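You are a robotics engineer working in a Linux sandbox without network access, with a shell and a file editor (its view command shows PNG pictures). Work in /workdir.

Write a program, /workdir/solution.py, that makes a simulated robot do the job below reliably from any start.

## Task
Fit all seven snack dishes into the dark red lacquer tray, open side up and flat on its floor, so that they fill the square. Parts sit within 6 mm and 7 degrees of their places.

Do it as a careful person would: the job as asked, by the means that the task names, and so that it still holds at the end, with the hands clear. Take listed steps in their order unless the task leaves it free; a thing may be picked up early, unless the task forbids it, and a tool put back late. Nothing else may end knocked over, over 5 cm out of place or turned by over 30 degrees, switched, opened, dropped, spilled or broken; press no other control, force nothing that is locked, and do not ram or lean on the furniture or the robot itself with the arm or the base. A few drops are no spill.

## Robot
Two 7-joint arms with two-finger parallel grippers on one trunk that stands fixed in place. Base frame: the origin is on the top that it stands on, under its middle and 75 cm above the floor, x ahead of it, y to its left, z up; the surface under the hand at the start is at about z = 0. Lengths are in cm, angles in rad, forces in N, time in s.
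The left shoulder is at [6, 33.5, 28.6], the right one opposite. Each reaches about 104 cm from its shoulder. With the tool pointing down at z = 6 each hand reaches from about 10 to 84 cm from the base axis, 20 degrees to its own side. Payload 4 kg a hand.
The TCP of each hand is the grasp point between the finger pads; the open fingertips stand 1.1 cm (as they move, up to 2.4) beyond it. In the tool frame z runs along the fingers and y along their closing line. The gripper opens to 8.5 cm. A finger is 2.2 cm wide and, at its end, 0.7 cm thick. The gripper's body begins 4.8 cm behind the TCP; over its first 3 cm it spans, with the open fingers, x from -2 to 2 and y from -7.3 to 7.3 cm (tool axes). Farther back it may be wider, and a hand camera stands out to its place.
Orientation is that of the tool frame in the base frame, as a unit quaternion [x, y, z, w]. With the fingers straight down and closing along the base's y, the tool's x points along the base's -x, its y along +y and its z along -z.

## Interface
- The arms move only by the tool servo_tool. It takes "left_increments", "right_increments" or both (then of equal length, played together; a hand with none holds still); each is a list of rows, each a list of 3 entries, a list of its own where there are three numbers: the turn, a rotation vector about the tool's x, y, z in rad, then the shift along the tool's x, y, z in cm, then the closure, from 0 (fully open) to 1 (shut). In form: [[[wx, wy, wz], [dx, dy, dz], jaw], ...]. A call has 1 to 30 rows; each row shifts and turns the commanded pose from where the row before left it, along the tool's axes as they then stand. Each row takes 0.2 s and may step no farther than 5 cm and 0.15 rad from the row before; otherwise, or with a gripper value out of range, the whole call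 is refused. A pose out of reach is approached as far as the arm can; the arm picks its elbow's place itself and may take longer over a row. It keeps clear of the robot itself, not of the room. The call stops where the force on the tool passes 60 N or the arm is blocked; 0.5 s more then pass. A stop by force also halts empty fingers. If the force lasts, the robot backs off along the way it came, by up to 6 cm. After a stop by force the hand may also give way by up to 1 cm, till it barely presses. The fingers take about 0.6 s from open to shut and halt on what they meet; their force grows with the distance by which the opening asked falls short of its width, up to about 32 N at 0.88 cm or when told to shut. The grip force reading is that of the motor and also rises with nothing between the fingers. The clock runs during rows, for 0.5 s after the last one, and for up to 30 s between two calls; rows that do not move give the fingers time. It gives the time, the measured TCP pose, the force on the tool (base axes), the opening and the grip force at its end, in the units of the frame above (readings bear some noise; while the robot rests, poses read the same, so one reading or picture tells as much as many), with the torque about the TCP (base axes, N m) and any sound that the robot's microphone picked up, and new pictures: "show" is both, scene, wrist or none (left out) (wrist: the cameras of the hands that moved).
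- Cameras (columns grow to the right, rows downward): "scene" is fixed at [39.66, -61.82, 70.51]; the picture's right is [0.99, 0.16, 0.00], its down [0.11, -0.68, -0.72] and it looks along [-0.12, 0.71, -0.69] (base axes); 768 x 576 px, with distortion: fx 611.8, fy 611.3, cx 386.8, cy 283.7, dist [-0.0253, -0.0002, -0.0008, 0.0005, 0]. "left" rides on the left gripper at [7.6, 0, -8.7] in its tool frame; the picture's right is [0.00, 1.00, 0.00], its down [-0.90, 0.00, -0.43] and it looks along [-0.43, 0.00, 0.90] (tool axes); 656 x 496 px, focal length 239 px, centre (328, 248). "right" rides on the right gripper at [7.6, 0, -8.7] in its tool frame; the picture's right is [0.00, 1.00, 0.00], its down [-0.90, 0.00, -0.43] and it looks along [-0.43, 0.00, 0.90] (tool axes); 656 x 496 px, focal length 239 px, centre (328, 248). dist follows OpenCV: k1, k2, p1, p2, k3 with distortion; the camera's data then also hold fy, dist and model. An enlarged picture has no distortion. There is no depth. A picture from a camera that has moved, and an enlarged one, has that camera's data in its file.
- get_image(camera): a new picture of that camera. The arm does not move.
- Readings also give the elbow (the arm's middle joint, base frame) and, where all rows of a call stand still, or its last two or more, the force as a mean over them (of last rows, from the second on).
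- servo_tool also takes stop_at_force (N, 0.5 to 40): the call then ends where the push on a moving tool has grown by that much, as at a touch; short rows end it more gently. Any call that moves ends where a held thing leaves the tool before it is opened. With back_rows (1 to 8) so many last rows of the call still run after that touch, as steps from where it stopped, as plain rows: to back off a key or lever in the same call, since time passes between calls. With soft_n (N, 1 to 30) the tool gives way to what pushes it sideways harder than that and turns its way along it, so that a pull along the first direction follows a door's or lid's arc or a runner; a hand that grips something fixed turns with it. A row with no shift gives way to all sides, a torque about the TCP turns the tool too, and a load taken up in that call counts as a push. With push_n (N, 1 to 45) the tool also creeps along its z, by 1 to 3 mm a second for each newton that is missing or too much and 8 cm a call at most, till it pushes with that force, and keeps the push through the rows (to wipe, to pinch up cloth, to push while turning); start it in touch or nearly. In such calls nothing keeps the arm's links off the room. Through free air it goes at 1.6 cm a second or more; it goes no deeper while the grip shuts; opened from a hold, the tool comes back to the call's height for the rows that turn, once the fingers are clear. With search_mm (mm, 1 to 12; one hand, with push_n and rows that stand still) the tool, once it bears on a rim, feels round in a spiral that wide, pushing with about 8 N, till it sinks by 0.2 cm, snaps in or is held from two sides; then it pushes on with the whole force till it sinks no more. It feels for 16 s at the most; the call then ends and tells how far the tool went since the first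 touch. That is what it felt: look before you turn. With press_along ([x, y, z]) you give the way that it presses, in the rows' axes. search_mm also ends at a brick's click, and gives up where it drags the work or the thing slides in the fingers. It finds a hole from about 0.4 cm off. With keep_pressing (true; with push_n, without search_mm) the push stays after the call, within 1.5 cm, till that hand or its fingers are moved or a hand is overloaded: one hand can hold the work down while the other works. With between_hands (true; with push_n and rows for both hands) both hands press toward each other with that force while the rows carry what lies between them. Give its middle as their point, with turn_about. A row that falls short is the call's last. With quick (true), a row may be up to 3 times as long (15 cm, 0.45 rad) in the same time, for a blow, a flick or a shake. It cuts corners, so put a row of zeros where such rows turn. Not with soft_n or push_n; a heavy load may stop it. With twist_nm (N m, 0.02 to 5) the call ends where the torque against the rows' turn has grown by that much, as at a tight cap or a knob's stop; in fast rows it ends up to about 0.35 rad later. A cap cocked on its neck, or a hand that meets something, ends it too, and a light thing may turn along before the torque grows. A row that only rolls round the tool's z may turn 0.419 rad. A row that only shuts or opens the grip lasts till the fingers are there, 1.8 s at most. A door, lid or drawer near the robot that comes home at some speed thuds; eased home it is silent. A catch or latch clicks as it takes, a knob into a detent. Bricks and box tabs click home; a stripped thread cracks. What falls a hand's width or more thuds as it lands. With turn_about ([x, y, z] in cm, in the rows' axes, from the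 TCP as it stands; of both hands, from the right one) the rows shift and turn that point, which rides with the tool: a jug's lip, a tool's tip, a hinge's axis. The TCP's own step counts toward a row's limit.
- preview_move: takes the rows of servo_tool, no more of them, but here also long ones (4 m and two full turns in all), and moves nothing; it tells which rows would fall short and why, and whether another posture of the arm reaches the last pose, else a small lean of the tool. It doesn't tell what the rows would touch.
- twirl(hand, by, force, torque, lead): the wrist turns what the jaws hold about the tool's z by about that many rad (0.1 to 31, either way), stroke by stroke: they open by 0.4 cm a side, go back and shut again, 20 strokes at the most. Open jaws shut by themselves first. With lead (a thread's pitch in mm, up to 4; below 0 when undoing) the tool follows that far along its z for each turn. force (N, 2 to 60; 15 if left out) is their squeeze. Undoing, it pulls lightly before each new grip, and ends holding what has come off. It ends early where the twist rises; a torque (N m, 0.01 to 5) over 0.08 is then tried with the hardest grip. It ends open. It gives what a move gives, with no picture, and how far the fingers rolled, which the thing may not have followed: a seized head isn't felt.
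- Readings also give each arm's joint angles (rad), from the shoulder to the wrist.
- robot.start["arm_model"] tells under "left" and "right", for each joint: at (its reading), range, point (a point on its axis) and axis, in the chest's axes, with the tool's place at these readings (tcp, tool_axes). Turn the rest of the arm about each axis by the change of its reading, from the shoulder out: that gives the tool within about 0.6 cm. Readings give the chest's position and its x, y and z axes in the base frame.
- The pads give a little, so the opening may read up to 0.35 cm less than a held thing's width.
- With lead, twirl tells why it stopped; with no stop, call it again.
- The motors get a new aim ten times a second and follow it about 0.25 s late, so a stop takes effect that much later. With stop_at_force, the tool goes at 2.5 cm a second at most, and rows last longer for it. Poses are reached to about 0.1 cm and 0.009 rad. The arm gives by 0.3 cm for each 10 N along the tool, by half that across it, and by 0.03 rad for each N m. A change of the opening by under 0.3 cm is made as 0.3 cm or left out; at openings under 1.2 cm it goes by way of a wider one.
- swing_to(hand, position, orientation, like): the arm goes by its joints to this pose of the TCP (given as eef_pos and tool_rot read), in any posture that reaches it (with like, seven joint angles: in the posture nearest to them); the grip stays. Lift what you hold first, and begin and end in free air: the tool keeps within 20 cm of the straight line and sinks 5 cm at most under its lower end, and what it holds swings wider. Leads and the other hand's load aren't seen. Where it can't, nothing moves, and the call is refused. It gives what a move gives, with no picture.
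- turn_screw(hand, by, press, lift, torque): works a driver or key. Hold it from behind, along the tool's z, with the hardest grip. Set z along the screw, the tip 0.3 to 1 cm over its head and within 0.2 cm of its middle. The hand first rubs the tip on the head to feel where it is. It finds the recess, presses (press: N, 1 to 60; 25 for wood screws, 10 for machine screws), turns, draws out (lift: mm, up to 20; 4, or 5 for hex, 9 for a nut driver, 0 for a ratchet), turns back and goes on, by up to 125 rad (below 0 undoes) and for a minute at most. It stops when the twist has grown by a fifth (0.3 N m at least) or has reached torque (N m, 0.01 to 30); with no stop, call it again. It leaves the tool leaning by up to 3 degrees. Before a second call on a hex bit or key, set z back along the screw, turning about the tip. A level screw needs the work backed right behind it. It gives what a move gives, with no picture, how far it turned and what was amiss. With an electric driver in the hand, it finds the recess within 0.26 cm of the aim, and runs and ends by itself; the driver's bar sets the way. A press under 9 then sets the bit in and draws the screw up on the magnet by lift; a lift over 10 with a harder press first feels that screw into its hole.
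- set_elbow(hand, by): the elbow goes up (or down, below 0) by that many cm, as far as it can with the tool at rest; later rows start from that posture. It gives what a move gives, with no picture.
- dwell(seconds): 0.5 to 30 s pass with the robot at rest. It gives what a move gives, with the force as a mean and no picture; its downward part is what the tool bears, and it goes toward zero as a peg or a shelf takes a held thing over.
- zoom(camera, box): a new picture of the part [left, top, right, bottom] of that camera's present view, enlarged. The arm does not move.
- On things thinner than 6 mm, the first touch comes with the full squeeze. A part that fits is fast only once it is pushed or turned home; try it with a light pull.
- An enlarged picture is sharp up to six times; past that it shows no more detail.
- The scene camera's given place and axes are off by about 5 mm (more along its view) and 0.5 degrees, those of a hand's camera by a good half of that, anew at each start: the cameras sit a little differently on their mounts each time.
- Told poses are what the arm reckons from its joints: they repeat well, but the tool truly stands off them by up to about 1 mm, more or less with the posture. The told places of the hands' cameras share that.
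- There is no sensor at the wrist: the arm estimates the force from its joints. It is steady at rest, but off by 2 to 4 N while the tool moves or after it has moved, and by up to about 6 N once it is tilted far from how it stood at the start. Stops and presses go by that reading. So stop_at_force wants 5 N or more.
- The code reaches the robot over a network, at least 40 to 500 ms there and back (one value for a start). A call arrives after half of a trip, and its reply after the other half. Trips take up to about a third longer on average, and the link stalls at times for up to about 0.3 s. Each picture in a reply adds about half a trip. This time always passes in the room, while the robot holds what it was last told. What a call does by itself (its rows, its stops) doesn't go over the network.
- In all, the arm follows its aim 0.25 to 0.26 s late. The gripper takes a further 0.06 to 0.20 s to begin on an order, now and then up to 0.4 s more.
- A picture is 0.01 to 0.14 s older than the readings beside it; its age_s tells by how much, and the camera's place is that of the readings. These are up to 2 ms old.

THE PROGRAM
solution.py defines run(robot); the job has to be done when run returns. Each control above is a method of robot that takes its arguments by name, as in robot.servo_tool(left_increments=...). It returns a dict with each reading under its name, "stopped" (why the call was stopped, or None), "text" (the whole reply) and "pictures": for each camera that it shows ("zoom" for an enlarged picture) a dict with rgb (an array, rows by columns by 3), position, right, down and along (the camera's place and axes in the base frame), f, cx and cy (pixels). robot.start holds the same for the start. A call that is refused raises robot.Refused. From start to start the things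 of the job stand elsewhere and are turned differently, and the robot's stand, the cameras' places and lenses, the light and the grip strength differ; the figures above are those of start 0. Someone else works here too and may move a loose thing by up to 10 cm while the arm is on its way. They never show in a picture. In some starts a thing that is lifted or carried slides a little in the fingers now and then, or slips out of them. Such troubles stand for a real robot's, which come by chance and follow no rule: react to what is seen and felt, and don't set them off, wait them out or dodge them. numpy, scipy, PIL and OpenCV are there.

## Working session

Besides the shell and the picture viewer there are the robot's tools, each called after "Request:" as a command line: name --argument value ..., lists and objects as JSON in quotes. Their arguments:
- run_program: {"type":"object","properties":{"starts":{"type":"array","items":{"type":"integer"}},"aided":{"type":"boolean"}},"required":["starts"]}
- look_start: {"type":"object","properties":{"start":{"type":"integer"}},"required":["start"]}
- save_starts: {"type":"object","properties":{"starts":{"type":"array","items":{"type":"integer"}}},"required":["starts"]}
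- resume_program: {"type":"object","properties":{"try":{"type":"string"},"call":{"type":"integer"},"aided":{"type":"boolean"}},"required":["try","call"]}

Start 0 reads:
time: 0.0
left_eef_pos: [40.8, 21.32, 28.19]
left_tool_rot: [0.0, 1.0, 0.0, 0.0]
left_force: [0.0, 0.0, 0.0]
left_ft_torque: [0.0, 0.0, 0.0]
left_opening: 8.53
left_gripper_force: 0.0
left_joint angles: [-0.009, 0.195, -0.398, 1.742, 0.08, 1.22, 2.731]
left_elbow: [13.88, 33.71, 69.9]
right_eef_pos: [44.08, -13.16, 30.81]
right_tool_rot: [0.0, 1.0, 0.0, 0.0]
right_force: [0.0, 0.0, 0.0]
right_ft_torque: [0.0, 0.0, 0.0]
right_opening: 8.53
right_gripper_force: 0.0
right_joint angles: [-0.016, 0.38, -0.719, 1.484, 0.253, 1.372, 2.424]
right_elbow: [21.2, -33.9, 67.79]
chest position: [-0.01, 0.02, 28.58]
chest axes: [[1.0, 0.0004, 0.0], [-0.0004, 1.0, 0.0], [0.0, 0.0, 1.0]]
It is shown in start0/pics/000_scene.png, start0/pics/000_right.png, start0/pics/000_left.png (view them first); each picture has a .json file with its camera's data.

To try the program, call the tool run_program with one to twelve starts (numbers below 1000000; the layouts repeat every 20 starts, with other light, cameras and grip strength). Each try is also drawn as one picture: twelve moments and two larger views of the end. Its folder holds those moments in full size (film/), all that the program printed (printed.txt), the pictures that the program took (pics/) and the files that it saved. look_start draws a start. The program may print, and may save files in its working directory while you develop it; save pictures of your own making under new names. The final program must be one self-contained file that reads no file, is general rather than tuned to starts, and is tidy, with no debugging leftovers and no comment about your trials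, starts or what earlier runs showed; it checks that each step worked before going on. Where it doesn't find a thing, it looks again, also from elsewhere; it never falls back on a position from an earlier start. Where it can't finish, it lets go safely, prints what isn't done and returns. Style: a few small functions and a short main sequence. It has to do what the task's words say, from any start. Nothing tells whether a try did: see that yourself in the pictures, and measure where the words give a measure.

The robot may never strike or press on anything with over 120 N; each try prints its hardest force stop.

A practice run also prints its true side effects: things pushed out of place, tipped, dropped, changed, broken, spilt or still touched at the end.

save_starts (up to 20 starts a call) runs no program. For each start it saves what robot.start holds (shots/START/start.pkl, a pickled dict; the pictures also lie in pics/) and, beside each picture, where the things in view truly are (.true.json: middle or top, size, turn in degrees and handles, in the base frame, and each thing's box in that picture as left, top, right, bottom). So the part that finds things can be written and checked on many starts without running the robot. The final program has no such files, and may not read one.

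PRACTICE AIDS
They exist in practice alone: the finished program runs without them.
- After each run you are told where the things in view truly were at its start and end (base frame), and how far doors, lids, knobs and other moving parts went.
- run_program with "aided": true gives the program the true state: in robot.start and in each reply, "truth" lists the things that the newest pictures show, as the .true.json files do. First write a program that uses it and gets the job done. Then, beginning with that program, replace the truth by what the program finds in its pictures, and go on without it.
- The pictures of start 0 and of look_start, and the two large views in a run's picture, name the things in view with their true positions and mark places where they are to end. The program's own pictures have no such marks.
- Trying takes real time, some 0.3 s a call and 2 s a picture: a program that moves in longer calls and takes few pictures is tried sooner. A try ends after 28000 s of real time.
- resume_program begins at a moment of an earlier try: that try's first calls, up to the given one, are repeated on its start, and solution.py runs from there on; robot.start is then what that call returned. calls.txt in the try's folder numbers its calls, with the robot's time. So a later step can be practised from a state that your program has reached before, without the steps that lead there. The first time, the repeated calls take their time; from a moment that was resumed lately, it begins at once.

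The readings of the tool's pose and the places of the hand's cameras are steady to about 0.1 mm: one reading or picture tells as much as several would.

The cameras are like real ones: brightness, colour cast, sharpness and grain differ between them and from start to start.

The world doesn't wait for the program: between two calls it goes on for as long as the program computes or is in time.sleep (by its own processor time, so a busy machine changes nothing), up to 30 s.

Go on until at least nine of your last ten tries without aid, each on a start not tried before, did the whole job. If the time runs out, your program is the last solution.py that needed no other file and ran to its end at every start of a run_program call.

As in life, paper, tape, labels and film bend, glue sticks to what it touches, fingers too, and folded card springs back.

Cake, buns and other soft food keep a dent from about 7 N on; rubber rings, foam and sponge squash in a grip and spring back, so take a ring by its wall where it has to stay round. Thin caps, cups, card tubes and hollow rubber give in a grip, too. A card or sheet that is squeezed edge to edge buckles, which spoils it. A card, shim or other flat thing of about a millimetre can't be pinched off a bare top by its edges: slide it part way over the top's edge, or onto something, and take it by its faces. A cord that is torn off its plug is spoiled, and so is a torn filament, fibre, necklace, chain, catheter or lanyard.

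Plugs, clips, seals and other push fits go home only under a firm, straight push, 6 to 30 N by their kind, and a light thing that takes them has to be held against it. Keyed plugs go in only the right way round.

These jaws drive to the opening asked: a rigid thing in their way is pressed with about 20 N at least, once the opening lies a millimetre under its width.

```bash
cd /workdir; ls -laR . | head -50; cat start0/pics/*.json; nproc; free -g; python -c "import cv2,scipy,numpy;print(cv2.__version__,scipy.__version__,numpy.__version__)"
```

```text
.:
total 16
drwxr-xr-x  4 agent agent 4096 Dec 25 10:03 .
drwxr-xr-x 22 root  root  4096 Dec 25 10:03 ..
drwxr-xr-x  2 agent agent 4096 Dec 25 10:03 pics
drwxr-xr-x  3 agent agent 4096 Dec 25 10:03 start0

./pics:
total 8
drwxr-xr-x 2 agent agent 4096 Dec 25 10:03 .
drwxr-xr-x 4 agent agent 4096 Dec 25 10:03 ..

./start0:
total 12
drwxr-xr-x 3 agent agent 4096 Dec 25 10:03 .
drwxr-xr-x 4 agent agent 4096 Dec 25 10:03 ..
drwxr-xr-x 2 agent agent 4096 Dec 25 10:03 pics

./start0/pics:
total 1464
drwxr-xr-x 2 agent agent   4096 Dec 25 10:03 .
drwxr-xr-x 3 agent agent   4096 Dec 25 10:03 ..
-rw-r--r-- 1 agent agent    191 Jan  1  1970 000_left.json
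-rw-r--r-- 1 agent agent 493973 Jan  1  1970 000_left.png
-rw-r--r-- 1 agent agent    192 Jan  1  1970 000_right.json
-rw-r--r-- 1 agent agent 482850 Jan  1  1970 000_right.png
-rw-r--r-- 1 agent agent    274 Jan  1  1970 000_scene.json
-rw-r--r-- 1 agent agent 496787 Jan  1  1970 000_scene.png
{"position": [33.2, 21.35, 36.82], "right": [0.0004, 1.0, 0.0011], "down": [0.9021, -0.0008, 0.4316], "along": [0.4316, 0.0009, -0.9021], "f": 239.3, "cx": 328.0, "cy": 248.0, "age_s": 0.052}{"position": [36.4, -13.16, 39.44], "right": [0.0001, 1.0, 0.0009], "down": [0.9025, -0.0005, 0.4307], "along": [0.4307, 0.0007, -0.9025], "f": 239.3, "cx": 328.0, "cy": 248.0, "age_s": 0.035}{"position": [39.66, -61.82, 70.51], "right": [0.9865, 0.1637, 0.0], "down": [0.1129, -0.6808, -0.7237], "along": [-0.1184, 0.714, -0.6901], "f": 611.8, "cx": 386.8, "cy": 283.7, "fy": 611.3, "dist": [-0.0253, -0.0002, -0.0008, 0.0005, 0], "model": "radial", "age_s": 0.085}2
               total        used        free      shared  buff/cache   available
Mem:               3           0           3           0           0           3
Swap:              0           0           0
4.12.0 1.16.1 2.3.5
```

View /workdir/start0/pics/000_scene.png

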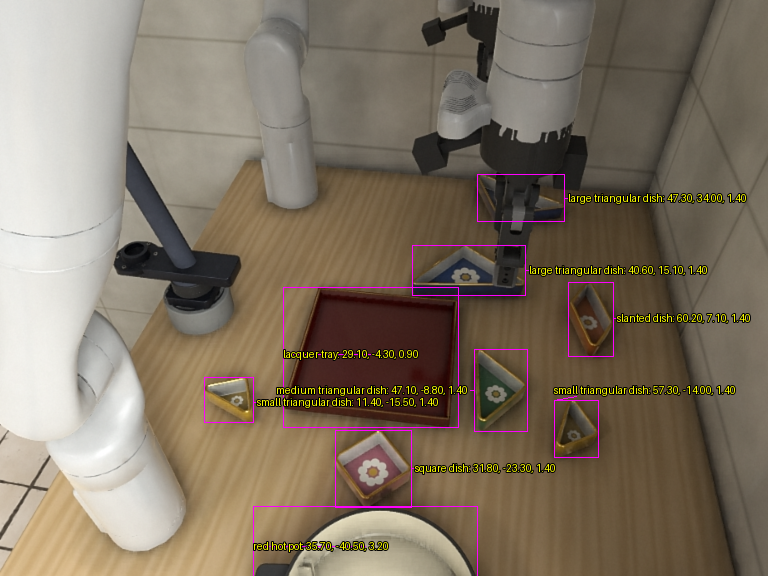

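View /workdir/start0/pics/000_right.png

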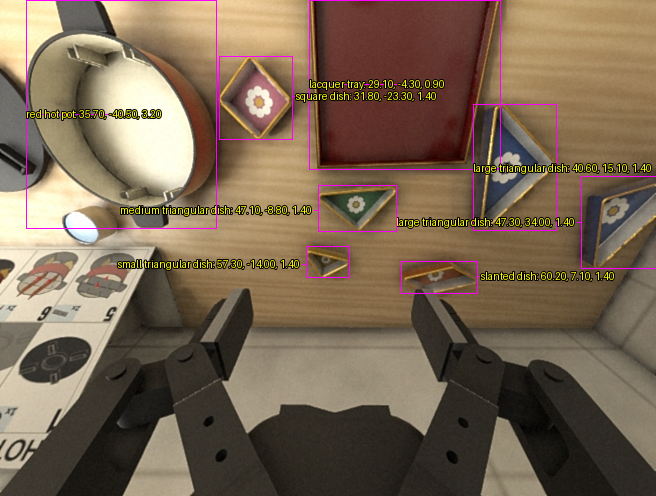

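View /workdir/start0/pics/000_left.png

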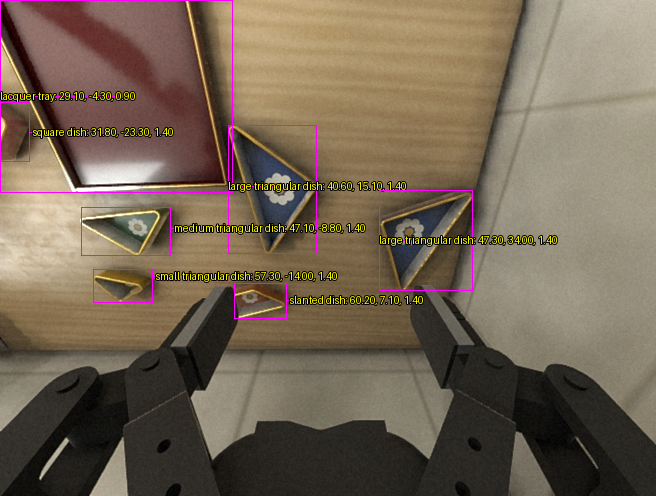

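Request:
save_starts --starts '[0,1,2,3,4,5,6,7,8,9,10,11,12,13,14,15,16,17,18,19]'

```text
shots/0: start.pkl, pics/000_scene.true.json, pics/000_right.true.json, pics/000_left.true.json
shots/1: start.pkl, pics/000_scene.true.json, pics/000_right.true.json, pics/000_left.true.json
shots/2: start.pkl, pics/000_scene.true.json, pics/000_right.true.json, pics/000_left.true.json
shots/3: start.pkl, pics/000_scene.true.json, pics/000_right.true.json, pics/000_left.true.json
shots/4: start.pkl, pics/000_scene.true.json, pics/000_right.true.json, pics/000_left.true.json
shots/5: start.pkl, pics/000_scene.true.json, pics/000_right.true.json, pics/000_left.true.json
shots/6: start.pkl, pics/000_scene.true.json, pics/000_right.true.json, pics/000_left.true.json
shots/7: start.pkl, pics/000_scene.true.json, pics/000_right.true.json, pics/000_left.true.json
shots/8: start.pkl, pics/000_scene.true.json, pics/000_right.true.json, pics/000_left.true.json
shots/9: start.pkl, pics/000_scene.true.json, pics/000_right.true.json, pics/000_left.true.json
shots/10: start.pkl, pics/000_scene.true.json, pics/000_right.true.json, pics/000_left.true.json
shots/11: start.pkl, pics/000_scene.true.json, pics/000_right.true.json, pics/000_left.true.json
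shots/12: start.pkl, pics/000_scene.true.json, pics/000_right.true.json, pics/000_left.true.json
shots/13: start.pkl, pics/000_scene.true.json, pics/000_right.true.json, pics/000_left.true.json
shots/14: start.pkl, pics/000_scene.true.json, pics/000_right.true.json, pics/000_left.true.json
shots/15: start.pkl, pics/000_scene.true.json, pics/000_right.true.json, pics/000_left.true.json
shots/16: start.pkl, pics/000_scene.true.json, pics/000_right.true.json, pics/000_left.true.json
shots/17: start.pkl, pics/000_scene.true.json, pics/000_right.true.json, pics/000_left.true.json
shots/18: start.pkl, pics/000_scene.true.json, pics/000_right.true.json, pics/000_left.true.json
shots/19: start.pkl, pics/000_scene.true.json, pics/000_right.true.json, pics/000_left.true.json
```

```bash
cd /workdir; ls shots/0 shots/0/pics; cat shots/0/pics/000_scene.true.json; echo; cat shots/0/pics/000_right.true.json; python -c "
import pickle
s=pickle.load(open('shots/0/start.pkl','rb'))
for k,v in s.items():
    if k=='pictures':
        for c,p in v.items(): print(c,{a:(b if a!='rgb' else b.shape) for a,b in p.items()})
    else: print(k,repr(v))
"
```

```text
shots/0:
pics
start.pkl

shots/0/pics:
000_left.json
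000_left.png
000_left.true.json
000_right.json
000_right.png
000_right.true.json
000_scene.json
000_scene.png
000_scene.true.json
{"time_s": 0.0, "things": [{"name": "lacquer tray", "centre": [29.1, -4.3, 0.9], "size": [22.5, 22.5, 1.8], "yaw": -88.0, "tilt": 0, "foot_top_z": [0.0, 1.8], "box": [283, 287, 458, 427]}, {"name": "large triangular dish", "centre": [40.6, 15.1, 1.4], "size": [18.2, 9.8, 2.8], "yaw": 9.0, "tilt": 0, "foot_top_z": [0.0, 2.8], "box": [412, 245, 525, 295]}, {"name": "large triangular dish", "centre": [47.3, 34.0, 1.4], "size": [18.2, 9.8, 2.8], "yaw": 155.0, "tilt": 0, "foot_top_z": [0.0, 2.8], "box": [477, 174, 564, 221]}, {"name": "small triangular dish", "centre": [11.4, -15.5, 1.4], "size": [7.8, 4.6, 2.8], "yaw": -21.0, "tilt": 0, "foot_top_z": [0.0, 2.8], "box": [204, 377, 253, 422]}, {"name": "square dish", "centre": [31.8, -23.3, 1.4], "size": [7.1, 7.1, 2.8], "yaw": 134.0, "tilt": 0, "foot_top_z": [0.0, 2.8], "box": [335, 430, 411, 507]}, {"name": "small triangular dish", "centre": [57.3, -14.0, 1.4], "size": [7.8, 4.6, 2.8], "yaw": -105.0, "tilt": 0, "foot_top_z": [0.0, 2.8], "box": [554, 400, 598, 457]}, {"name": "slanted dish", "centre": [60.2, 7.1, 1.4], "size": [13.0, 5.0, 2.8], "yaw": 106.0, "tilt": 0, "foot_top_z": [0.0, 2.8], "box": [568, 282, 613, 356]}, {"name": "medium triangular dish", "centre": [47.1, -8.8, 1.4], "size": [12.1, 6.8, 2.8], "yaw": -85.0, "tilt": 0, "foot_top_z": [0.0, 2.8], "box": [474, 349, 527, 431]}, {"name": "red hot pot", "centre": [35.7, -40.5, 3.2], "size": [26.4, 20.1, 6.4], "yaw": 0.0, "tilt": 0, "foot_top_z": [0.0, 6.4], "box": [253, 506, 477, 581]}]}
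{"time_s": 0.0, "things": [{"name": "lacquer tray", "centre": [29.1, -4.3, 0.9], "size": [22.5, 22.5, 1.8], "yaw": -88.0, "tilt": 0, "foot_top_z": [0.0, 1.8], "box": [309, 0, 500, 169]}, {"name": "large triangular dish", "centre": [40.6, 15.1, 1.4], "size": [18.2, 9.8, 2.8], "yaw": 9.0, "tilt": 0, "foot_top_z": [0.0, 2.8], "box": [473, 104, 556, 230]}, {"name": "large triangular dish", "centre": [47.3, 34.0, 1.4], "size": [18.2, 9.8, 2.8], "yaw": 155.0, "tilt": 0, "foot_top_z": [0.0, 2.8], "box": [581, 176, 656, 268]}, {"name": "small triangular dish", "centre": [11.4, -15.5, 1.4], "size": [7.8, 4.6, 2.8], "yaw": -21.0, "tilt": 0, "foot_top_z": [0.0, 2.8]}, {"name": "square dish", "centre": [31.8, -23.3, 1.4], "size": [7.1, 7.1, 2.8], "yaw": 134.0, "tilt": 0, "foot_top_z": [0.0, 2.8], "box": [219, 56, 292, 139]}, {"name": "small triangular dish", "centre": [57.3, -14.0, 1.4], "size": [7.8, 4.6, 2.8], "yaw": -105.0, "tilt": 0, "foot_top_z": [0.0, 2.8], "box": [306, 246, 349, 277]}, {"name": "slanted dish", "centre": [60.2, 7.1, 1.4], "size": [13.0, 5.0, 2.8], "yaw": 106.0, "tilt": 0, "foot_top_z": [0.0, 2.8], "box": [401, 261, 477, 293]}, {"name": "medium triangular dish", "centre": [47.1, -8.8, 1.4], "size": [12.1, 6.8, 2.8], "yaw": -85.0, "tilt": 0, "foot_top_z": [0.0, 2.8], "box": [318, 185, 396, 231]}, {"name": "red hot pot", "centre": [35.7, -40.5, 3.2], "size": [26.4, 20.1, 6.4], "yaw": 0.0, "tilt": 0, "foot_top_z": [0.0, 6.4], "box": [26, 0, 216, 228]}]}stopped None
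text 'time: 0.0\nleft_eef_pos: [40.8, 21.32, 28.19]\nleft_tool_rot: [0.0, 1.0, 0.0, 0.0]\nleft_force: [0.0, 0.0, 0.0]\nleft_ft_torque: [0.0, 0.0, 0.0]\nleft_opening: 8.53\nleft_gripper_force: 0.0\nleft_joint angles: [-0.009, 0.195, -0.398, 1.742, 0.08, 1.22, 2.731]\nleft_elbow: [13.88, 33.71, 69.9]\nright_eef_pos: [44.08, -13.16, 30.81]\nright_tool_rot: [0.0, 1.0, 0.0, 0.0]\nright_force: [0.0, 0.0, 0.0]\nright_ft_torque: [0.0, 0.0, 0.0]\nright_opening: 8.53\nright_gripper_force: 0.0\nright_joint angles: [-0.016, 0.38, -0.719, 1.484, 0.253, 1.372, 2.424]\nright_elbow: [21.2, -33.9, 67.79]\nchest position: [-0.01, 0.02, 28.58]\nchest axes: [[1.0, 0.0004, 0.0], [-0.0004, 1.0, 0.0], [0.0, 0.0, 1.0]]'
time 0.0
left_eef_pos [40.8, 21.32, 28.19]
left_tool_rot [0.0, 1.0, 0.0, 0.0]
left_force [0.0, 0.0, 0.0]
left_ft_torque [0.0, 0.0, 0.0]
left_opening 8.53
left_gripper_force 0.0
left_joint angles [-0.009, 0.195, -0.398, 1.742, 0.08, 1.22, 2.731]
left_elbow [13.88, 33.71, 69.9]
right_eef_pos [44.08, -13.16, 30.81]
right_tool_rot [0.0, 1.0, 0.0, 0.0]
right_force [0.0, 0.0, 0.0]
right_ft_torque [0.0, 0.0, 0.0]
right_opening 8.53
right_gripper_force 0.0
right_joint angles [-0.016, 0.38, -0.719, 1.484, 0.253, 1.372, 2.424]
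right_elbow [21.2, -33.9, 67.79]
chest position [-0.01, 0.02, 28.58]
chest axes [[1.0, 0.0004, 0.0], [-0.0004, 1.0, 0.0], [0.0, 0.0, 1.0]]
scene {'position': array([ 39.66, -61.82,  70.51]), 'right': array([0.9865, 0.1637, 0.    ]), 'down': array([ 0.1129, -0.6808, -0.7237]), 'along': array([-0.1184,  0.714 , -0.6901]), 'f': 611.8, 'cx': 386.8, 'cy': 283.7, 'fy': 611.3, 'dist': array([-0.0253, -0.0002, -0.0008,  0.0005,  0.    ]), 'model': 'radial', 'age_s': 0.085, 'rgb': (576, 768, 3)}
right {'position': array([ 36.4 , -13.16,  39.44]), 'right': array([1.e-04, 1.e+00, 9.e-04]), 'down': array([ 9.025e-01, -5.000e-04,  4.307e-01]), 'along': array([ 4.307e-01,  7.000e-04, -9.025e-01]), 'f': 239.3, 'cx': 328.0, 'cy': 248.0, 'age_s': 0.035, 'rgb': (496, 656, 3)}
left {'position': array([33.2 , 21.35, 36.82]), 'right': array([4.0e-04, 1.0e+00, 1.1e-03]), 'down': array([ 9.021e-01, -8.000e-04,  4.316e-01]), 'along': array([ 4.316e-01,  9.000e-04, -9.021e-01]), 'f': 239.3, 'cx': 328.0, 'cy': 248.0, 'age_s': 0.052, 'rgb': (496, 656, 3)}
arm_model {'left': {'at': [-0.00873, 0.196, -0.39706, 1.74166, 0.08116, 1.21929, 2.73214], 'range': [[-3.05433, 3.05433], [-2.19911, 2.19911], [-3.05433, 3.05433], [0.03491, 2.53073], [-3.05433, 3.05433], [-2.04204, 2.04204], [-3.05433, 3.05433]], 'point': [[6.0, 33.0, -12.83], [6.0, 33.54, 0.0], [10.09, 34.21, 20.64], [13.95, 33.66, 41.32], [31.67, 25.28, 34.2], [40.79, 21.31, 30.56], [40.8, 21.3, 13.82]], 'axis': [[0.0, 0.0, -1.0], [-0.0088, 1.0, 0.0], [0.1948, 0.0017, 0.9808], [0.3712, 0.9255, -0.0753], [0.8616, -0.3735, -0.3438], [0.398, 0.9174, 0.0007], [0.0008, 0.0004, -1.0]], 'slides': [False, False, False, False, False, False, False], 'tcp': [40.81, 21.31, -0.39], 'tool_axes': [[-1.0, -0.0001, -0.0008], [-0.0001, 1.0, 0.0004], [0.0008, 0.0004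, -1.0]]}, 'right': {'at': [-0.01606, 0.38083, -0.7189, 1.48266, 0.25237, 1.37235, 2.42479], 'range': [[-3.05433, 3.05433], [-2.19911, 2.19911], [-3.05433, 3.05433], [0.03491, 2.53073], [-3.05433, 3.05433], [-2.04204, 2.04204], [-3.05433, 3.05433]], 'point': [[6.0, -33.0, -12.83], [5.99, -33.54, 0.0], [13.8, -34.3, 19.53], [21.23, -33.94, 39.22], [36.26, -20.03, 35.27], [44.07, -13.19, 33.19], [44.07, -13.17, 16.44]], 'axis': [[0.0, 0.0, 1.0], [0.016, 0.9999, 0.0], [-0.3716, 0.0059, -0.9284], [-0.5992, 0.7622, 0.2447], [-0.7391, -0.6442, 0.1969], [-0.6571, 0.7538, 0.0], [-0.0002, -0.0001, 1.0]], 'slides': [False, False, False, False, False, False, False], 'tcp': [44.07, -13.17, 2.24], 'tool_axes': [[-1.0, -0.0001, -0.0002], [-0.0001, 1.0, 0.0001], [0.0002, 0.0001, -1.0]]}}
```

```bash
cd /workdir; mkdir -p dev; cat > dev/mont.py <<'E'
import pickle,numpy as np,cv2
for g in range(5):
    ims=[]
    for i in range(g*4,g*4+4):
        s=pickle.load(open(f'shots/{i}/start.pkl','rb'))
        im=s['pictures']['scene']['rgb'][:,:,::-1].copy()
        cv2.putText(im,str(i),(10,30),0,1,(0,0,255),2)
        ims.append(im)
    cv2.imwrite(f'dev/m{g}.png',np.vstack([np.hstack(ims[:2]),np.hstack(ims[2:])]))
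E
python dev/mont.py
```

```text
(no output)
```

View /workdir/dev/m0.png

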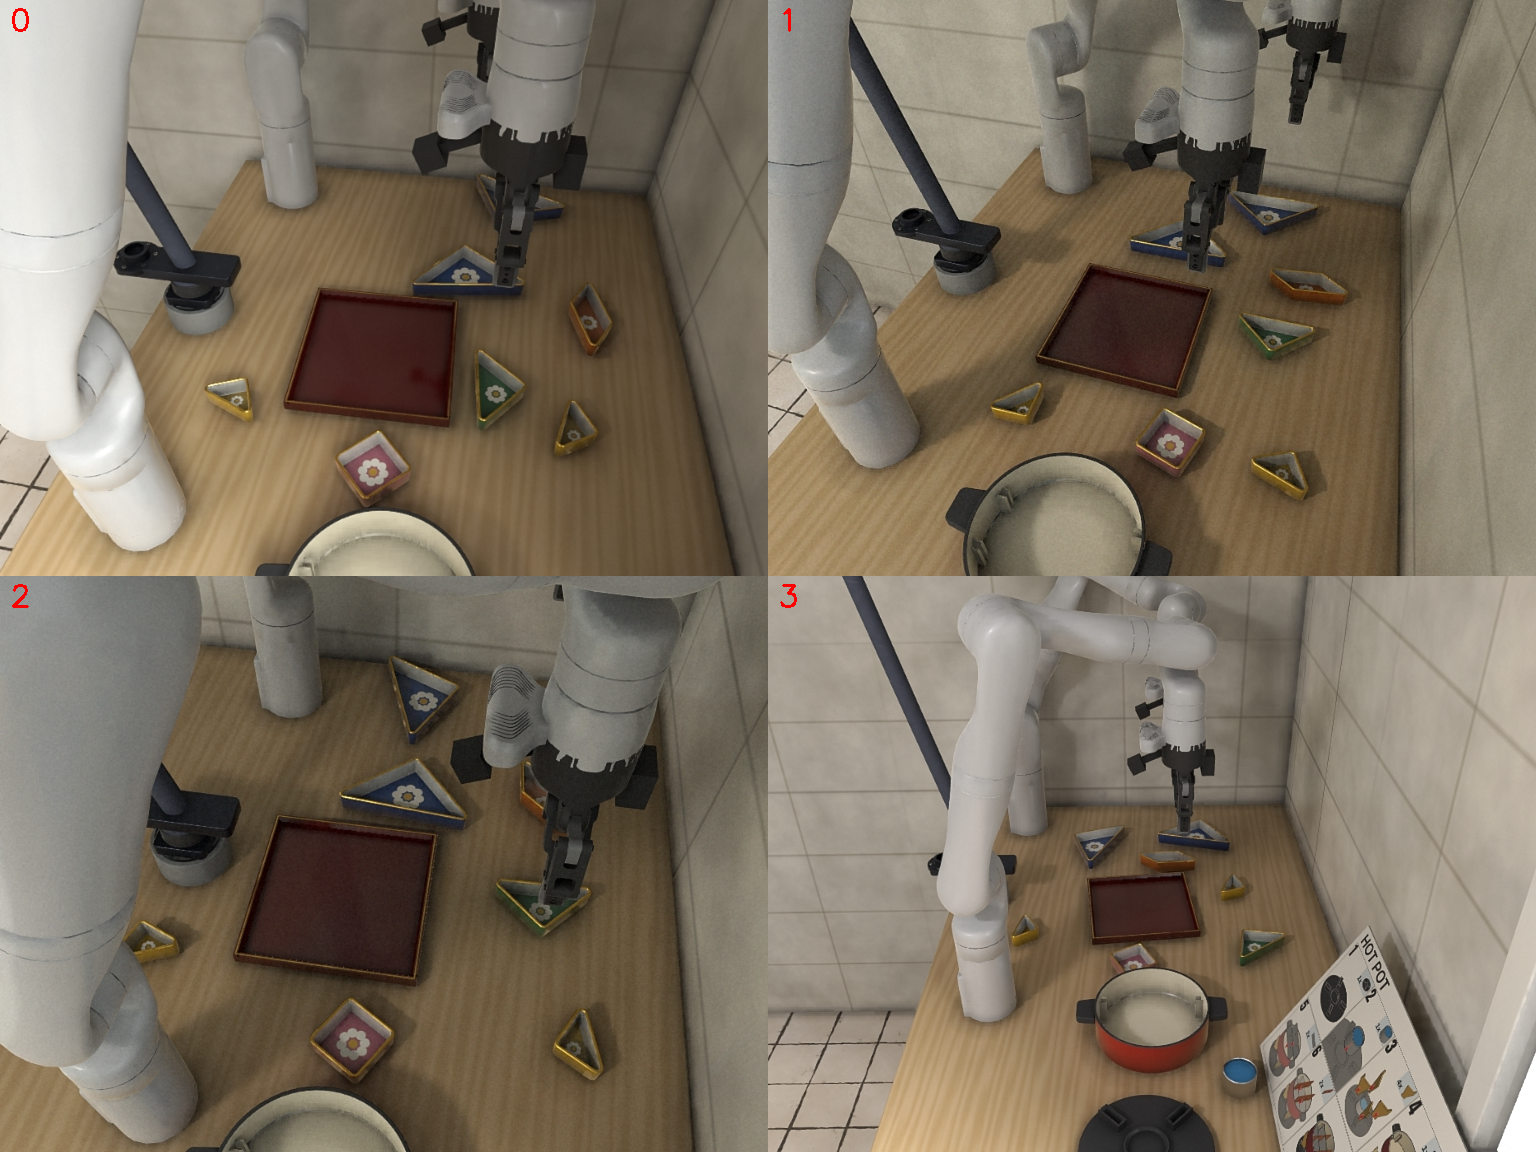

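View /workdir/dev/m1.png

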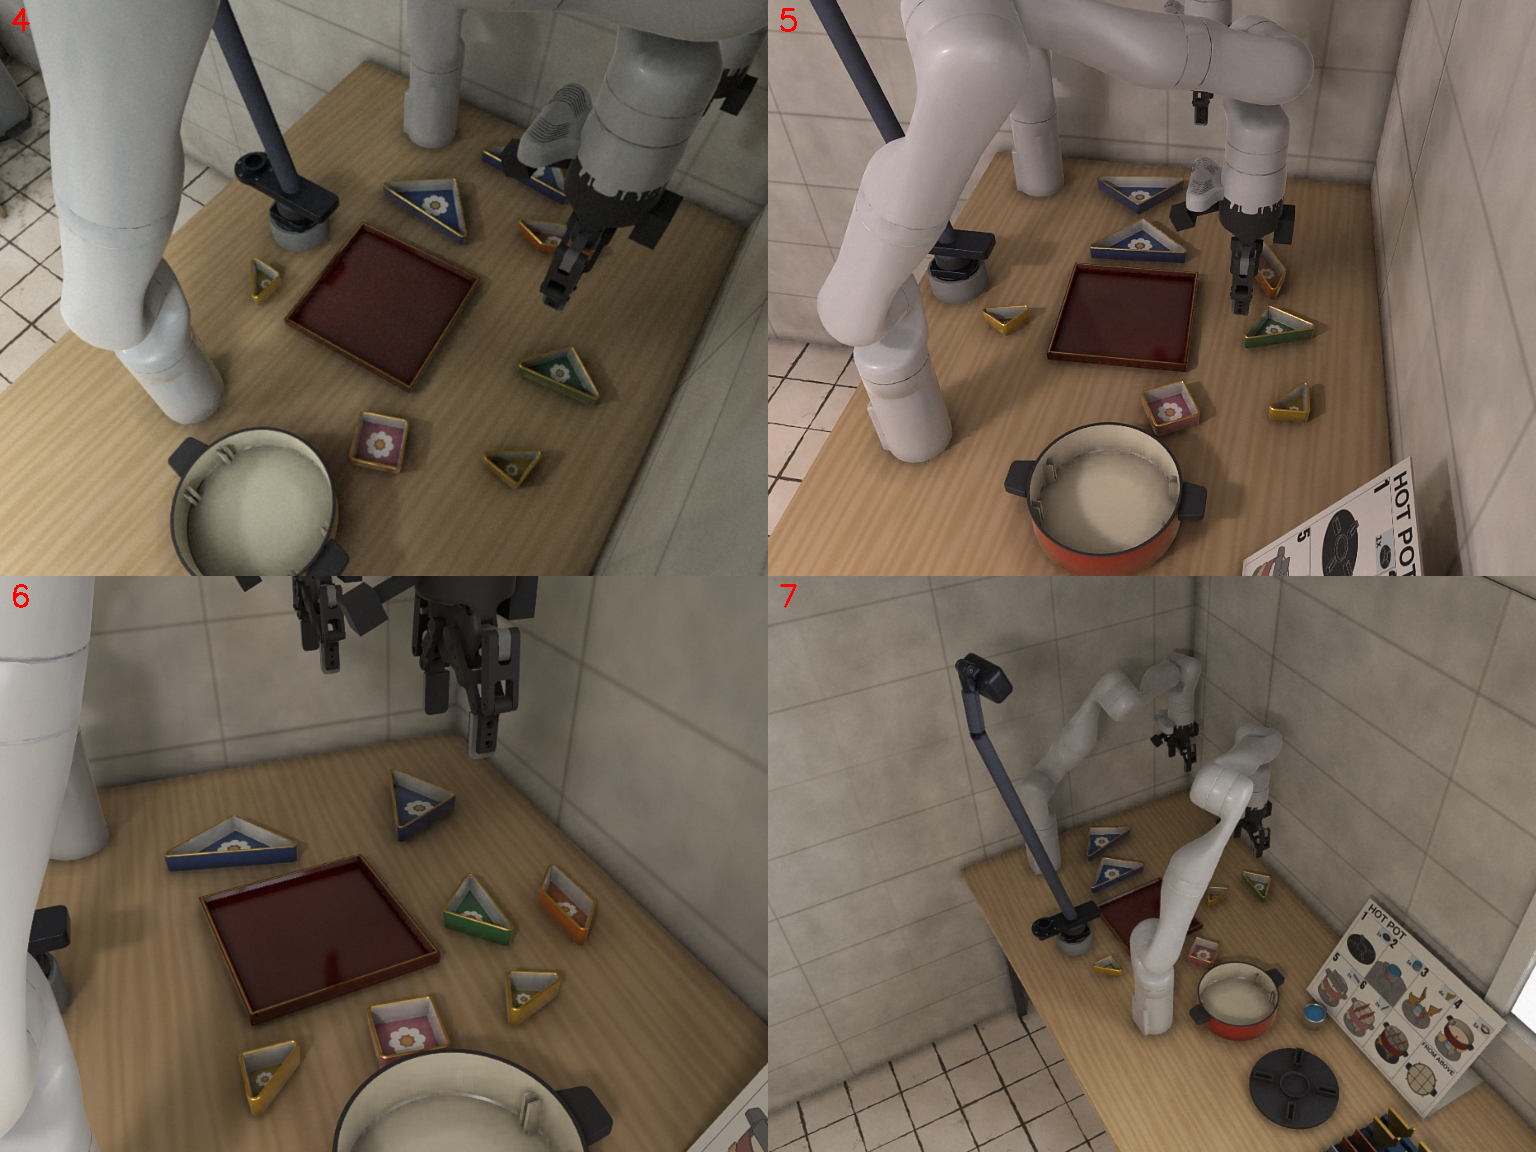

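View /workdir/dev/m2.png

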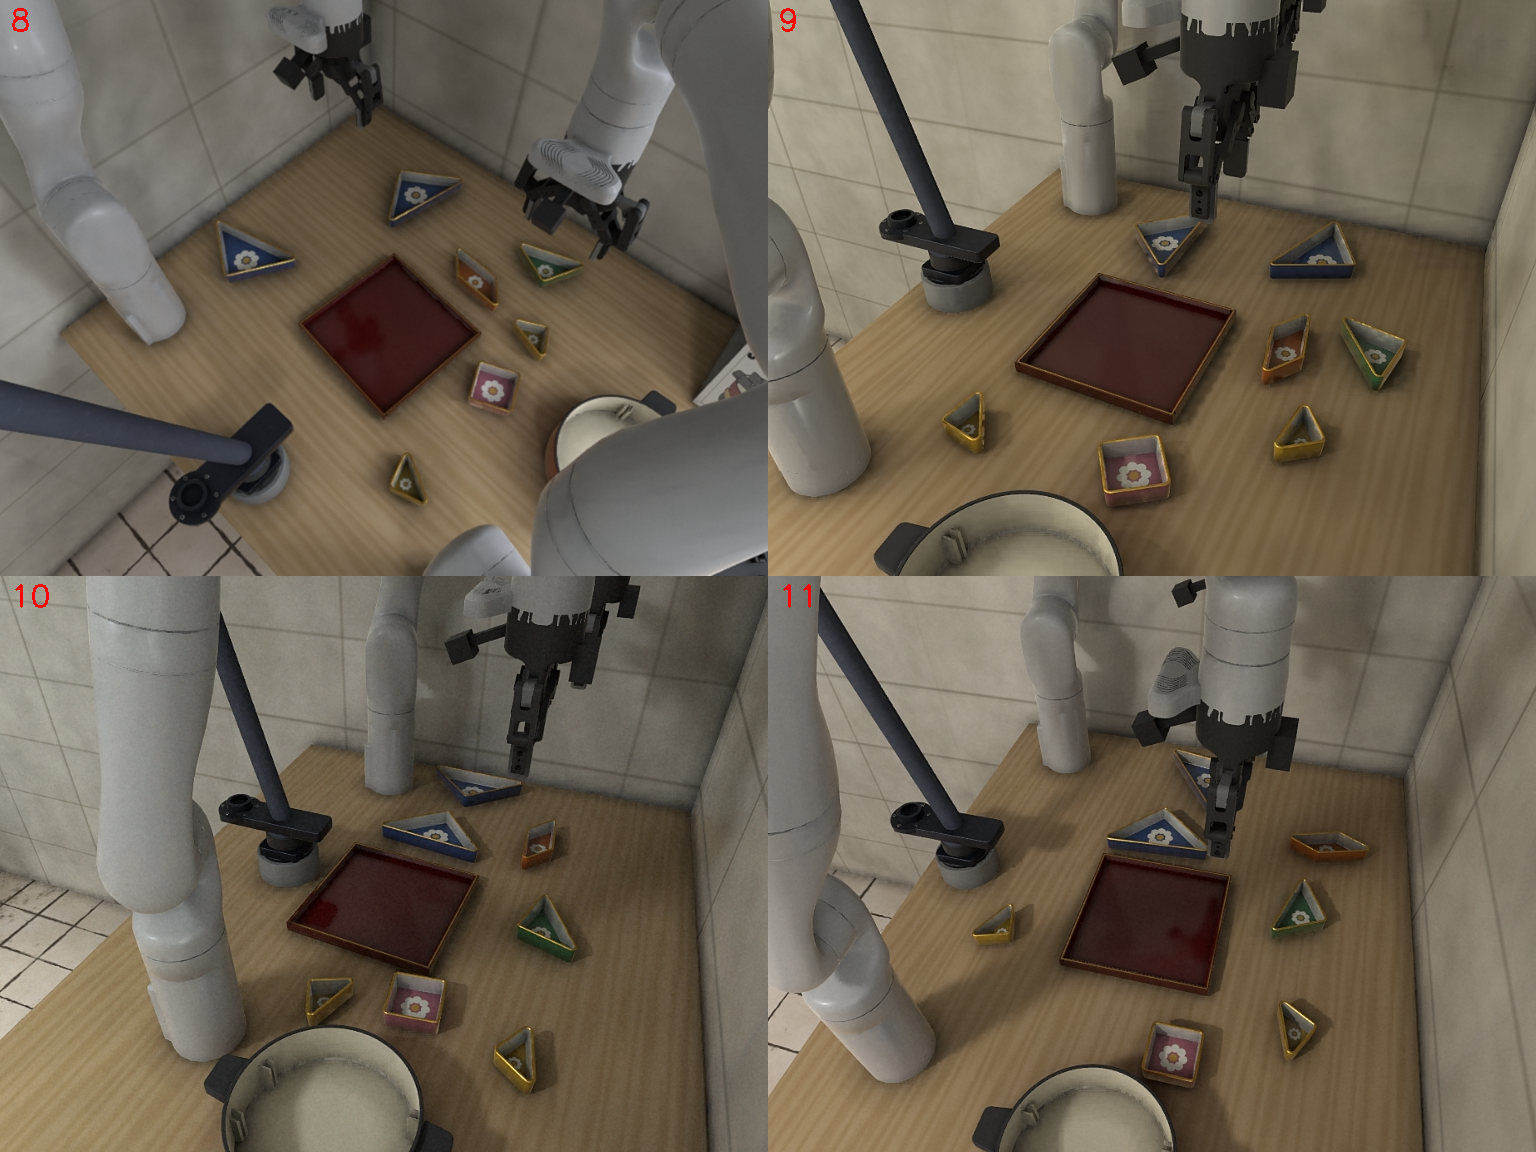

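```bash
cd /workdir; python -c "
import json,pickle
for i in range(20):
    d={}
    for c in ['scene','left','right']:
        for t in json.load(open(f'shots/{i}/pics/000_{c}.true.json'))['things']:
            d[(t['name'],tuple(t['centre']))]=t
    s=pickle.load(open(f'shots/{i}/start.pkl','rb'))
    print(i,s['left_eef_pos'],s['right_eef_pos'],s['scene']['position'],s['chest position'])
    print('   '+'; '.join(f\"{t['name'].replace(' triangular dish','').replace(' dish','')} {t['centre'][0]},{t['centre'][1]} y{t['yaw']:.0f}\"+(f\" T{t['tilt']}\" if t['tilt'] else '')+(str(t['size']) if i<3 or not('dish' in t['name'] or 'pot' in t['name']) else '')+(str(t['foot_top_z']) if t['foot_top_z'][0]!=0 else '') for t in d.values()))
"
```

```text
Traceback (most recent call last):
  File "<string>", line 9, in <module>
    print(i,s['left_eef_pos'],s['right_eef_pos'],s['scene']['position'],s['chest position'])
                                                 ~^^^^^^^^^
KeyError: 'scene'
```

```bash
cd /workdir; python -c "
import json,pickle
for i in range(20):
    d={}
    for c in ['scene','left','right']:
        for t in json.load(open(f'shots/{i}/pics/000_{c}.true.json'))['things']:
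            d[(t['name'],tuple(t['centre']))]=t
    s=pickle.load(open(f'shots/{i}/start.pkl','rb'))
    print(i,s['left_eef_pos'],s['right_eef_pos'],s['left_tool_rot'],s['right_tool_rot'],s['pictures']['left']['f'],s['pictures']['right']['f'],'dist' in s['pictures']['left'])
    print('   '+'; '.join(f\"{t['name'].replace(' triangular dish','').replace(' dish','')} {t['centre'][0]},{t['centre'][1]} y{t['yaw']:.0f}\"+(f\" T{t['tilt']}\" if t['tilt'] else '')+(str(t['size']) if i<3 or not('dish' in t['name'] or 'pot' in t['name']) else '')+(str(t['foot_top_z']) if t['foot_top_z'][0]!=0 else '') for t in d.values()))
"
```

```text
0 [40.8, 21.32, 28.19] [44.08, -13.16, 30.81] [0.0, 1.0, 0.0, 0.0] [0.0, 1.0, 0.0, 0.0] 239.3 239.3 False
   lacquer tray 29.1,-4.3 y-88[22.5, 22.5, 1.8]; large 40.6,15.1 y9[18.2, 9.8, 2.8]; large 47.3,34.0 y155[18.2, 9.8, 2.8]; small 11.4,-15.5 y-21[7.8, 4.6, 2.8]; square 31.8,-23.3 y134[7.1, 7.1, 2.8]; small 57.3,-14.0 y-105[7.8, 4.6, 2.8]; slanted 60.2,7.1 y106[13.0, 5.0, 2.8]; medium 47.1,-8.8 y-85[12.1, 6.8, 2.8]; red hot pot 35.7,-40.5 y0[26.4, 20.1, 6.4]
1 [50.73, 31.2, 25.26] [44.72, -10.73, 27.56] [-0.001, 1.0, 0.0, 0.0] [0.0, 1.0, 0.0, 0.0] 239.3 239.3 False
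   lacquer tray 31.7,-3.5 y-90[22.5, 22.5, 1.8]; large 34.3,19.8 y1[18.2, 9.8, 2.8]; large 48.8,31.4 y-180[18.2, 9.8, 2.8]; small 22.6,-23.7 y-133[7.8, 4.6, 2.8]; square 44.1,-22.7 y-107[7.1, 7.1, 2.8]; small 59.3,-22.3 y-19[7.8, 4.6, 2.8]; slanted 58.3,13.2 y-172[13.0, 5.0, 2.8]; medium 54.6,-0.5 y-180[12.1, 6.8, 2.8]; red hot pot 35.7,-40.5 y0[26.4, 20.1, 6.4]
2 [43.93, 32.0, 27.53] [43.43, -14.89, 30.25] [0.0, 1.0, 0.0, 0.001] [0.0, 1.0, 0.0, -0.001] 239.3 239.3 False
   lacquer tray 21.0,-3.6 y-90[22.5, 22.5, 1.8]; large 27.2,15.6 y-5[18.2, 9.8, 2.8]; large 27.4,35.4 y-71[18.2, 9.8, 2.8]; small -1.5,-14.5 y24[7.8, 4.6, 2.8]; square 26.2,-23.1 y-121[7.1, 7.1, 2.8]; small 51.0,-19.8 y105[7.8, 4.6, 2.8]; slanted 46.6,16.5 y138[13.0, 5.0, 2.8]; medium 46.8,-2.1 y-178[12.1, 6.8, 2.8]; red hot pot 25.7,-40.5 y0[26.4, 20.1, 6.4]
3 [43.29, 15.37, 28.52] [41.72, -19.42, 32.54] [0.0, 1.0, 0.0, 0.0] [0.002, 1.0, 0.0, 0.0] 239.3 239.3 False
   lacquer tray 34.3,-3.9 y-85[22.5, 22.5, 1.8]; large 22.6,22.5 y64; large 48.8,26.5 y-15; small 10.7,-12.9 y-103; square 32.5,-23.5 y-63; small 55.6,1.4 y-115; slanted 40.9,13.4 y-177; medium 57.1,-17.8 y35; red hot pot 35.7,-40.5 y0
4 [46.91, 27.33, 24.06] [45.34, -7.46, 34.62] [0.0, 1.0, 0.0, -0.001] [0.0, 1.0, 0.0, 0.0] 239.3 239.3 False
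   lacquer tray 20.5,-4.5 y-87[22.5, 22.5, 1.8]; large 16.7,17.9 y-7; large 26.9,35.6 y-5; small 2.8,-12.2 y-47; square 33.0,-23.9 y-67; small 50.0,-16.9 y-143; slanted 37.7,21.5 y23; medium 48.9,0.5 y7
5 [40.6, 21.6, 27.73] [50.6, -19.78, 25.24] [0.0, 1.0, 0.0, 0.0] [-0.001, 1.0, 0.0, 0.0] 239.3 239.3 False
   lacquer tray 31.3,-3.6 y-88[22.5, 22.5, 1.8]; large 30.0,16.2 y4; large 27.4,30.4 y-172; small 11.7,-9.0 y-166; square 41.7,-22.8 y-151; small 60.3,-19.8 y-132; slanted 54.2,11.3 y-60; medium 56.1,-2.7 y21; red hot pot 35.7,-40.5 y0; fuel cup 49.7,-53.5 y90[5.6, 5.6, 3.8]
6 [41.24, 20.37, 27.99] [43.52, -14.85, 32.85] [0.0, 1.0, 0.0, 0.001] [0.0, 1.0, 0.001, 0.001] 239.3 239.3 False
   lacquer tray 33.3,0.9 y-85[22.5, 22.5, 1.8]; large 27.6,23.3 y-13; large 57.2,23.7 y-107; small 22.9,-18.5 y44; square 37.7,-19.0 y-97; small 51.6,-17.8 y21; slanted 64.2,-6.0 y93; medium 51.9,-3.4 y89; red hot pot 35.7,-35.5 y0
7 [50.7, 29.02, 24.8] [42.88, -16.58, 29.7] [0.0, 1.0, 0.0, 0.0] [-0.001, 1.0, -0.001, 0.0] 239.3 239.3 False
   lacquer tray 21.4,-2.5 y-89[22.5, 22.5, 1.8]; large 21.2,19.4 y3; large 25.0,34.0 y16; small 3.8,-13.0 y-44; square 27.7,-21.8 y128; small 42.3,-4.8 y11; slanted 43.0,11.9 y-139; medium 56.6,-8.1 y-92; red hot pot 25.7,-40.5 y0
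8 [41.57, 19.64, 32.41] [42.65, -17.22, 33.53] [-0.001, 1.0, 0.0, 0.0] [0.0, 1.0, 0.001, 0.0] 239.3 239.3 False
   lacquer tray 31.1,0.6 y-97[22.5, 22.5, 1.8]; large 23.7,30.6 y103; large 58.4,18.0 y-13; small 13.3,-18.2 y61; square 34.3,-19.4 y22; small 46.8,-19.1 y-108; slanted 49.3,-4.5 y-95; medium 59.6,-13.0 y108; red hot pot 35.7,-40.5 y0
9 [40.26, 22.26, 31.99] [44.22, -12.57, 32.92] [0.0, 1.0, 0.0, 0.0] [0.0, 1.0, 0.0, 0.0] 239.3 239.3 False
   lacquer tray 29.3,-1.0 y-92[22.5, 22.5, 1.8]; large 23.3,24.5 y86; large 50.3,28.4 y-113; small 17.7,-23.0 y123; square 38.9,-21.4 y123; small 55.2,-9.9 y-102; slanted 49.5,4.8 y-83; medium 61.1,9.0 y-59; red hot pot 35.7,-40.5 y0
10 [39.7, 23.21, 31.41] [36.67, -8.3, 32.93] [-0.001, 1.0, 0.0, 0.0] [-0.001, 1.0, 0.0, 0.0] 239.3 239.3 False
   lacquer tray 18.7,-3.0 y-94[22.5, 22.5, 1.8]; large 20.4,18.1 y-6; large 22.8,34.3 y178; small 17.4,-24.0 y69; square 29.1,-20.8 y-83; small 42.5,-24.6 y102; slanted 38.3,20.2 y-86; medium 41.8,-1.4 y118
11 [39.86, 22.89, 31.21] [44.32, -12.34, 33.25] [0.0, 1.0, 0.0, 0.0] [0.0, 1.0, 0.0, 0.001] 239.3 239.3 False
   lacquer tray 33.4,-3.6 y91[22.5, 22.5, 1.8]; large 30.3,15.6 y4; large 36.4,33.3 y-56; small 11.5,-11.9 y-116; square 42.1,-25.0 y1; small 57.7,-17.5 y-75; slanted 59.9,18.7 y-162; medium 57.1,2.5 y-108; red hot pot 35.7,-40.5 y0
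12 [50.18, 37.65, 27.79] [37.39, -4.24, 28.17] [0.0, 1.0, 0.0, 0.001] [0.0, 1.0, 0.0, 0.0] 239.3 239.3 False
   lacquer tray 26.7,6.5 y-90[22.5, 22.5, 1.8]; large 18.9,30.3 y-84; large 34.6,31.1 y-68; small 25.2,-16.0 y170; square 35.0,-13.8 y-82; small 45.6,-2.2 y-87; slanted 55.3,20.4 y-138; medium 58.1,3.8 y-8; red hot pot 30.7,-30.5 y0
13 [52.14, 42.72, 28.86] [37.31, -4.64, 34.41] [0.0, 1.0, -0.001, 0.0] [-0.001, 1.0, 0.0, 0.0] 239.3 239.3 False
   lacquer tray 27.6,7.1 y-92[22.5, 22.5, 1.8]; large 22.3,28.7 y-14; large 44.3,38.5 y-56; small 10.2,-13.7 y136; square 39.9,-13.4 y43; small 51.7,-9.5 y92; slanted 61.6,21.6 y-121; medium 61.4,5.9 y-132; red hot pot 35.7,-30.5 y0
14 [39.98, 22.58, 34.36] [43.96, -13.46, 25.87] [-0.001, 1.0, 0.0, -0.001] [-0.001, 1.0, 0.0, 0.0] 239.3 239.3 False
   lacquer tray 29.7,-2.1 y-92[22.5, 22.5, 1.8]; large 26.4,16.5 y177; large 41.9,34.1 y129; small 11.6,-19.8 y10; square 33.3,-23.7 y-53; small 54.5,-8.4 y-144; slanted 53.4,14.4 y-80; medium 61.5,2.0 y-6; red hot pot 35.7,-40.5 y0
15 [56.12, 36.61, 25.72] [45.05, -8.85, 24.28] [-0.001, 1.0, 0.0, 0.001] [-0.001, 1.0, 0.0, 0.0] 239.3 239.3 False
   lacquer tray 30.3,-4.1 y-87[22.5, 22.5, 1.8]; large 30.4,17.4 y-171; large 45.5,35.2 y-11; small 11.5,-11.9 y-156; square 31.3,-24.1 y-80; small 53.7,-23.5 y-141; slanted 48.6,22.6 y11; medium 55.5,-9.9 y32; red hot pot 30.7,-40.5 y0
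16 [41.97, 18.83, 32.35] [42.87, -16.57, 26.7] [0.0, 1.0, 0.0, 0.0] [-0.002, 1.0, 0.0, 0.001] 239.3 239.3 False
   lacquer tray 22.9,-3.3 y-89[22.5, 22.5, 1.8]; large 19.5,17.3 y1; large 32.2,33.2 y3; small 17.0,-21.7 y125; square 34.0,-22.6 y-87; small 45.6,-26.7 y170; slanted 45.9,3.4 y-176; medium 45.2,-9.2 y-136; red hot pot 25.7,-40.5 y0; fuel cup 39.7,-53.5 y90[5.6, 5.6, 3.8]
17 [51.58, 54.31, 26.31] [36.98, 7.07, 34.65] [0.001, 1.0, 0.0, 0.0] [0.001, 1.0, 0.0, 0.0] 239.3 239.3 False
   lacquer tray 27.4,26.5 y-92[22.5, 22.5, 1.8]; large 18.5,52.1 y-4; large 39.9,60.7 y-12; small 13.4,5.4 y157; square 33.3,7.4 y-45; small 47.2,7.2 y-17; slanted 55.2,43.4 y11; medium 54.8,30.9 y-108; red hot pot 35.7,-10.5 y0
18 [42.65, 17.12, 29.31] [43.54, -14.81, 25.17] [0.0, 1.0, 0.0, -0.001] [0.0, 1.0, 0.0, 0.0] 239.3 239.3 False
   lacquer tray 28.6,-4.9 y-88[22.5, 22.5, 1.8]; large 36.9,16.8 y-6; large 37.1,32.2 y176; small 19.8,-24.7 y143; square 38.7,-23.3 y-128; small 49.7,-7.8 y-107; slanted 61.5,-1.5 y-172; medium 61.8,-13.2 y150; red hot pot 35.7,-40.5 y0
19 [54.7, 30.65, 25.72] [42.97, -16.34, 29.43] [0.0, 1.0, 0.001, 0.0] [0.0, 1.0, 0.0, 0.0] 239.3 239.3 False
   lacquer tray 26.7,-3.5 y-90[22.5, 22.5, 1.8]; large 27.0,15.4 y5; large 35.9,33.8 y31; small 11.8,-21.5 y157; square 29.1,-23.2 y33; small 52.6,-5.3 y-53; slanted 48.6,8.7 y-100; medium 56.6,-20.4 y-90; red hot pot 30.7,-40.5 y0
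```

Request:
look_start --start 17

```text
time: 0.0
left_eef_pos: [51.58, 54.31, 26.31]
left_tool_rot: [0.001, 1.0, 0.0, 0.0]
left_force: [0.0, 0.0, 0.0]
left_ft_torque: [0.0, 0.0, 0.0]
left_opening: 8.51
left_gripper_force: 0.1
left_joint angles: [0.01, 0.567, 0.778, 1.363, -0.396, 1.368, -2.374]
left_elbow: [28.99, 33.51, 63.8]
right_eef_pos: [36.98, 7.07, 34.65]
right_tool_rot: [0.001, 1.0, 0.0, 0.0]
right_force: [0.0, 0.0, 0.0]
right_ft_torque: [0.0, 0.0, 0.0]
right_opening: 8.51
right_gripper_force: 0.0
right_joint angles: [0.962, 0.471, 0.094, 1.114, -0.042, 1.557, 2.262]
right_elbow: [17.39, -17.6, 66.0]
chest position: [0.0, -0.01, 28.56]
chest axes: [[1.0, 0.0, 0.0], [0.0, 1.0, 0.0], [0.0, 0.0, 1.0]]
pictures: runs/002_start17/pics/000_scene.png, runs/002_start17/pics/000_right.png, runs/002_start17/pics/000_left.png
```

```bash
cd /workdir; cat > dev/mont2.py <<'E'
import pickle,numpy as np,cv2
ims=[]
for i in [1,4,12,17]:
    s=pickle.load(open(f'shots/{i}/start.pkl','rb'))
    ims.append(np.hstack([s['pictures'][c]['rgb'][:350,:,::-1] for c in ['right','left']]))
cv2.imwrite(f'dev/m.png',np.vstack(ims))
E
python dev/mont2.py
```

```text
(no output)
```

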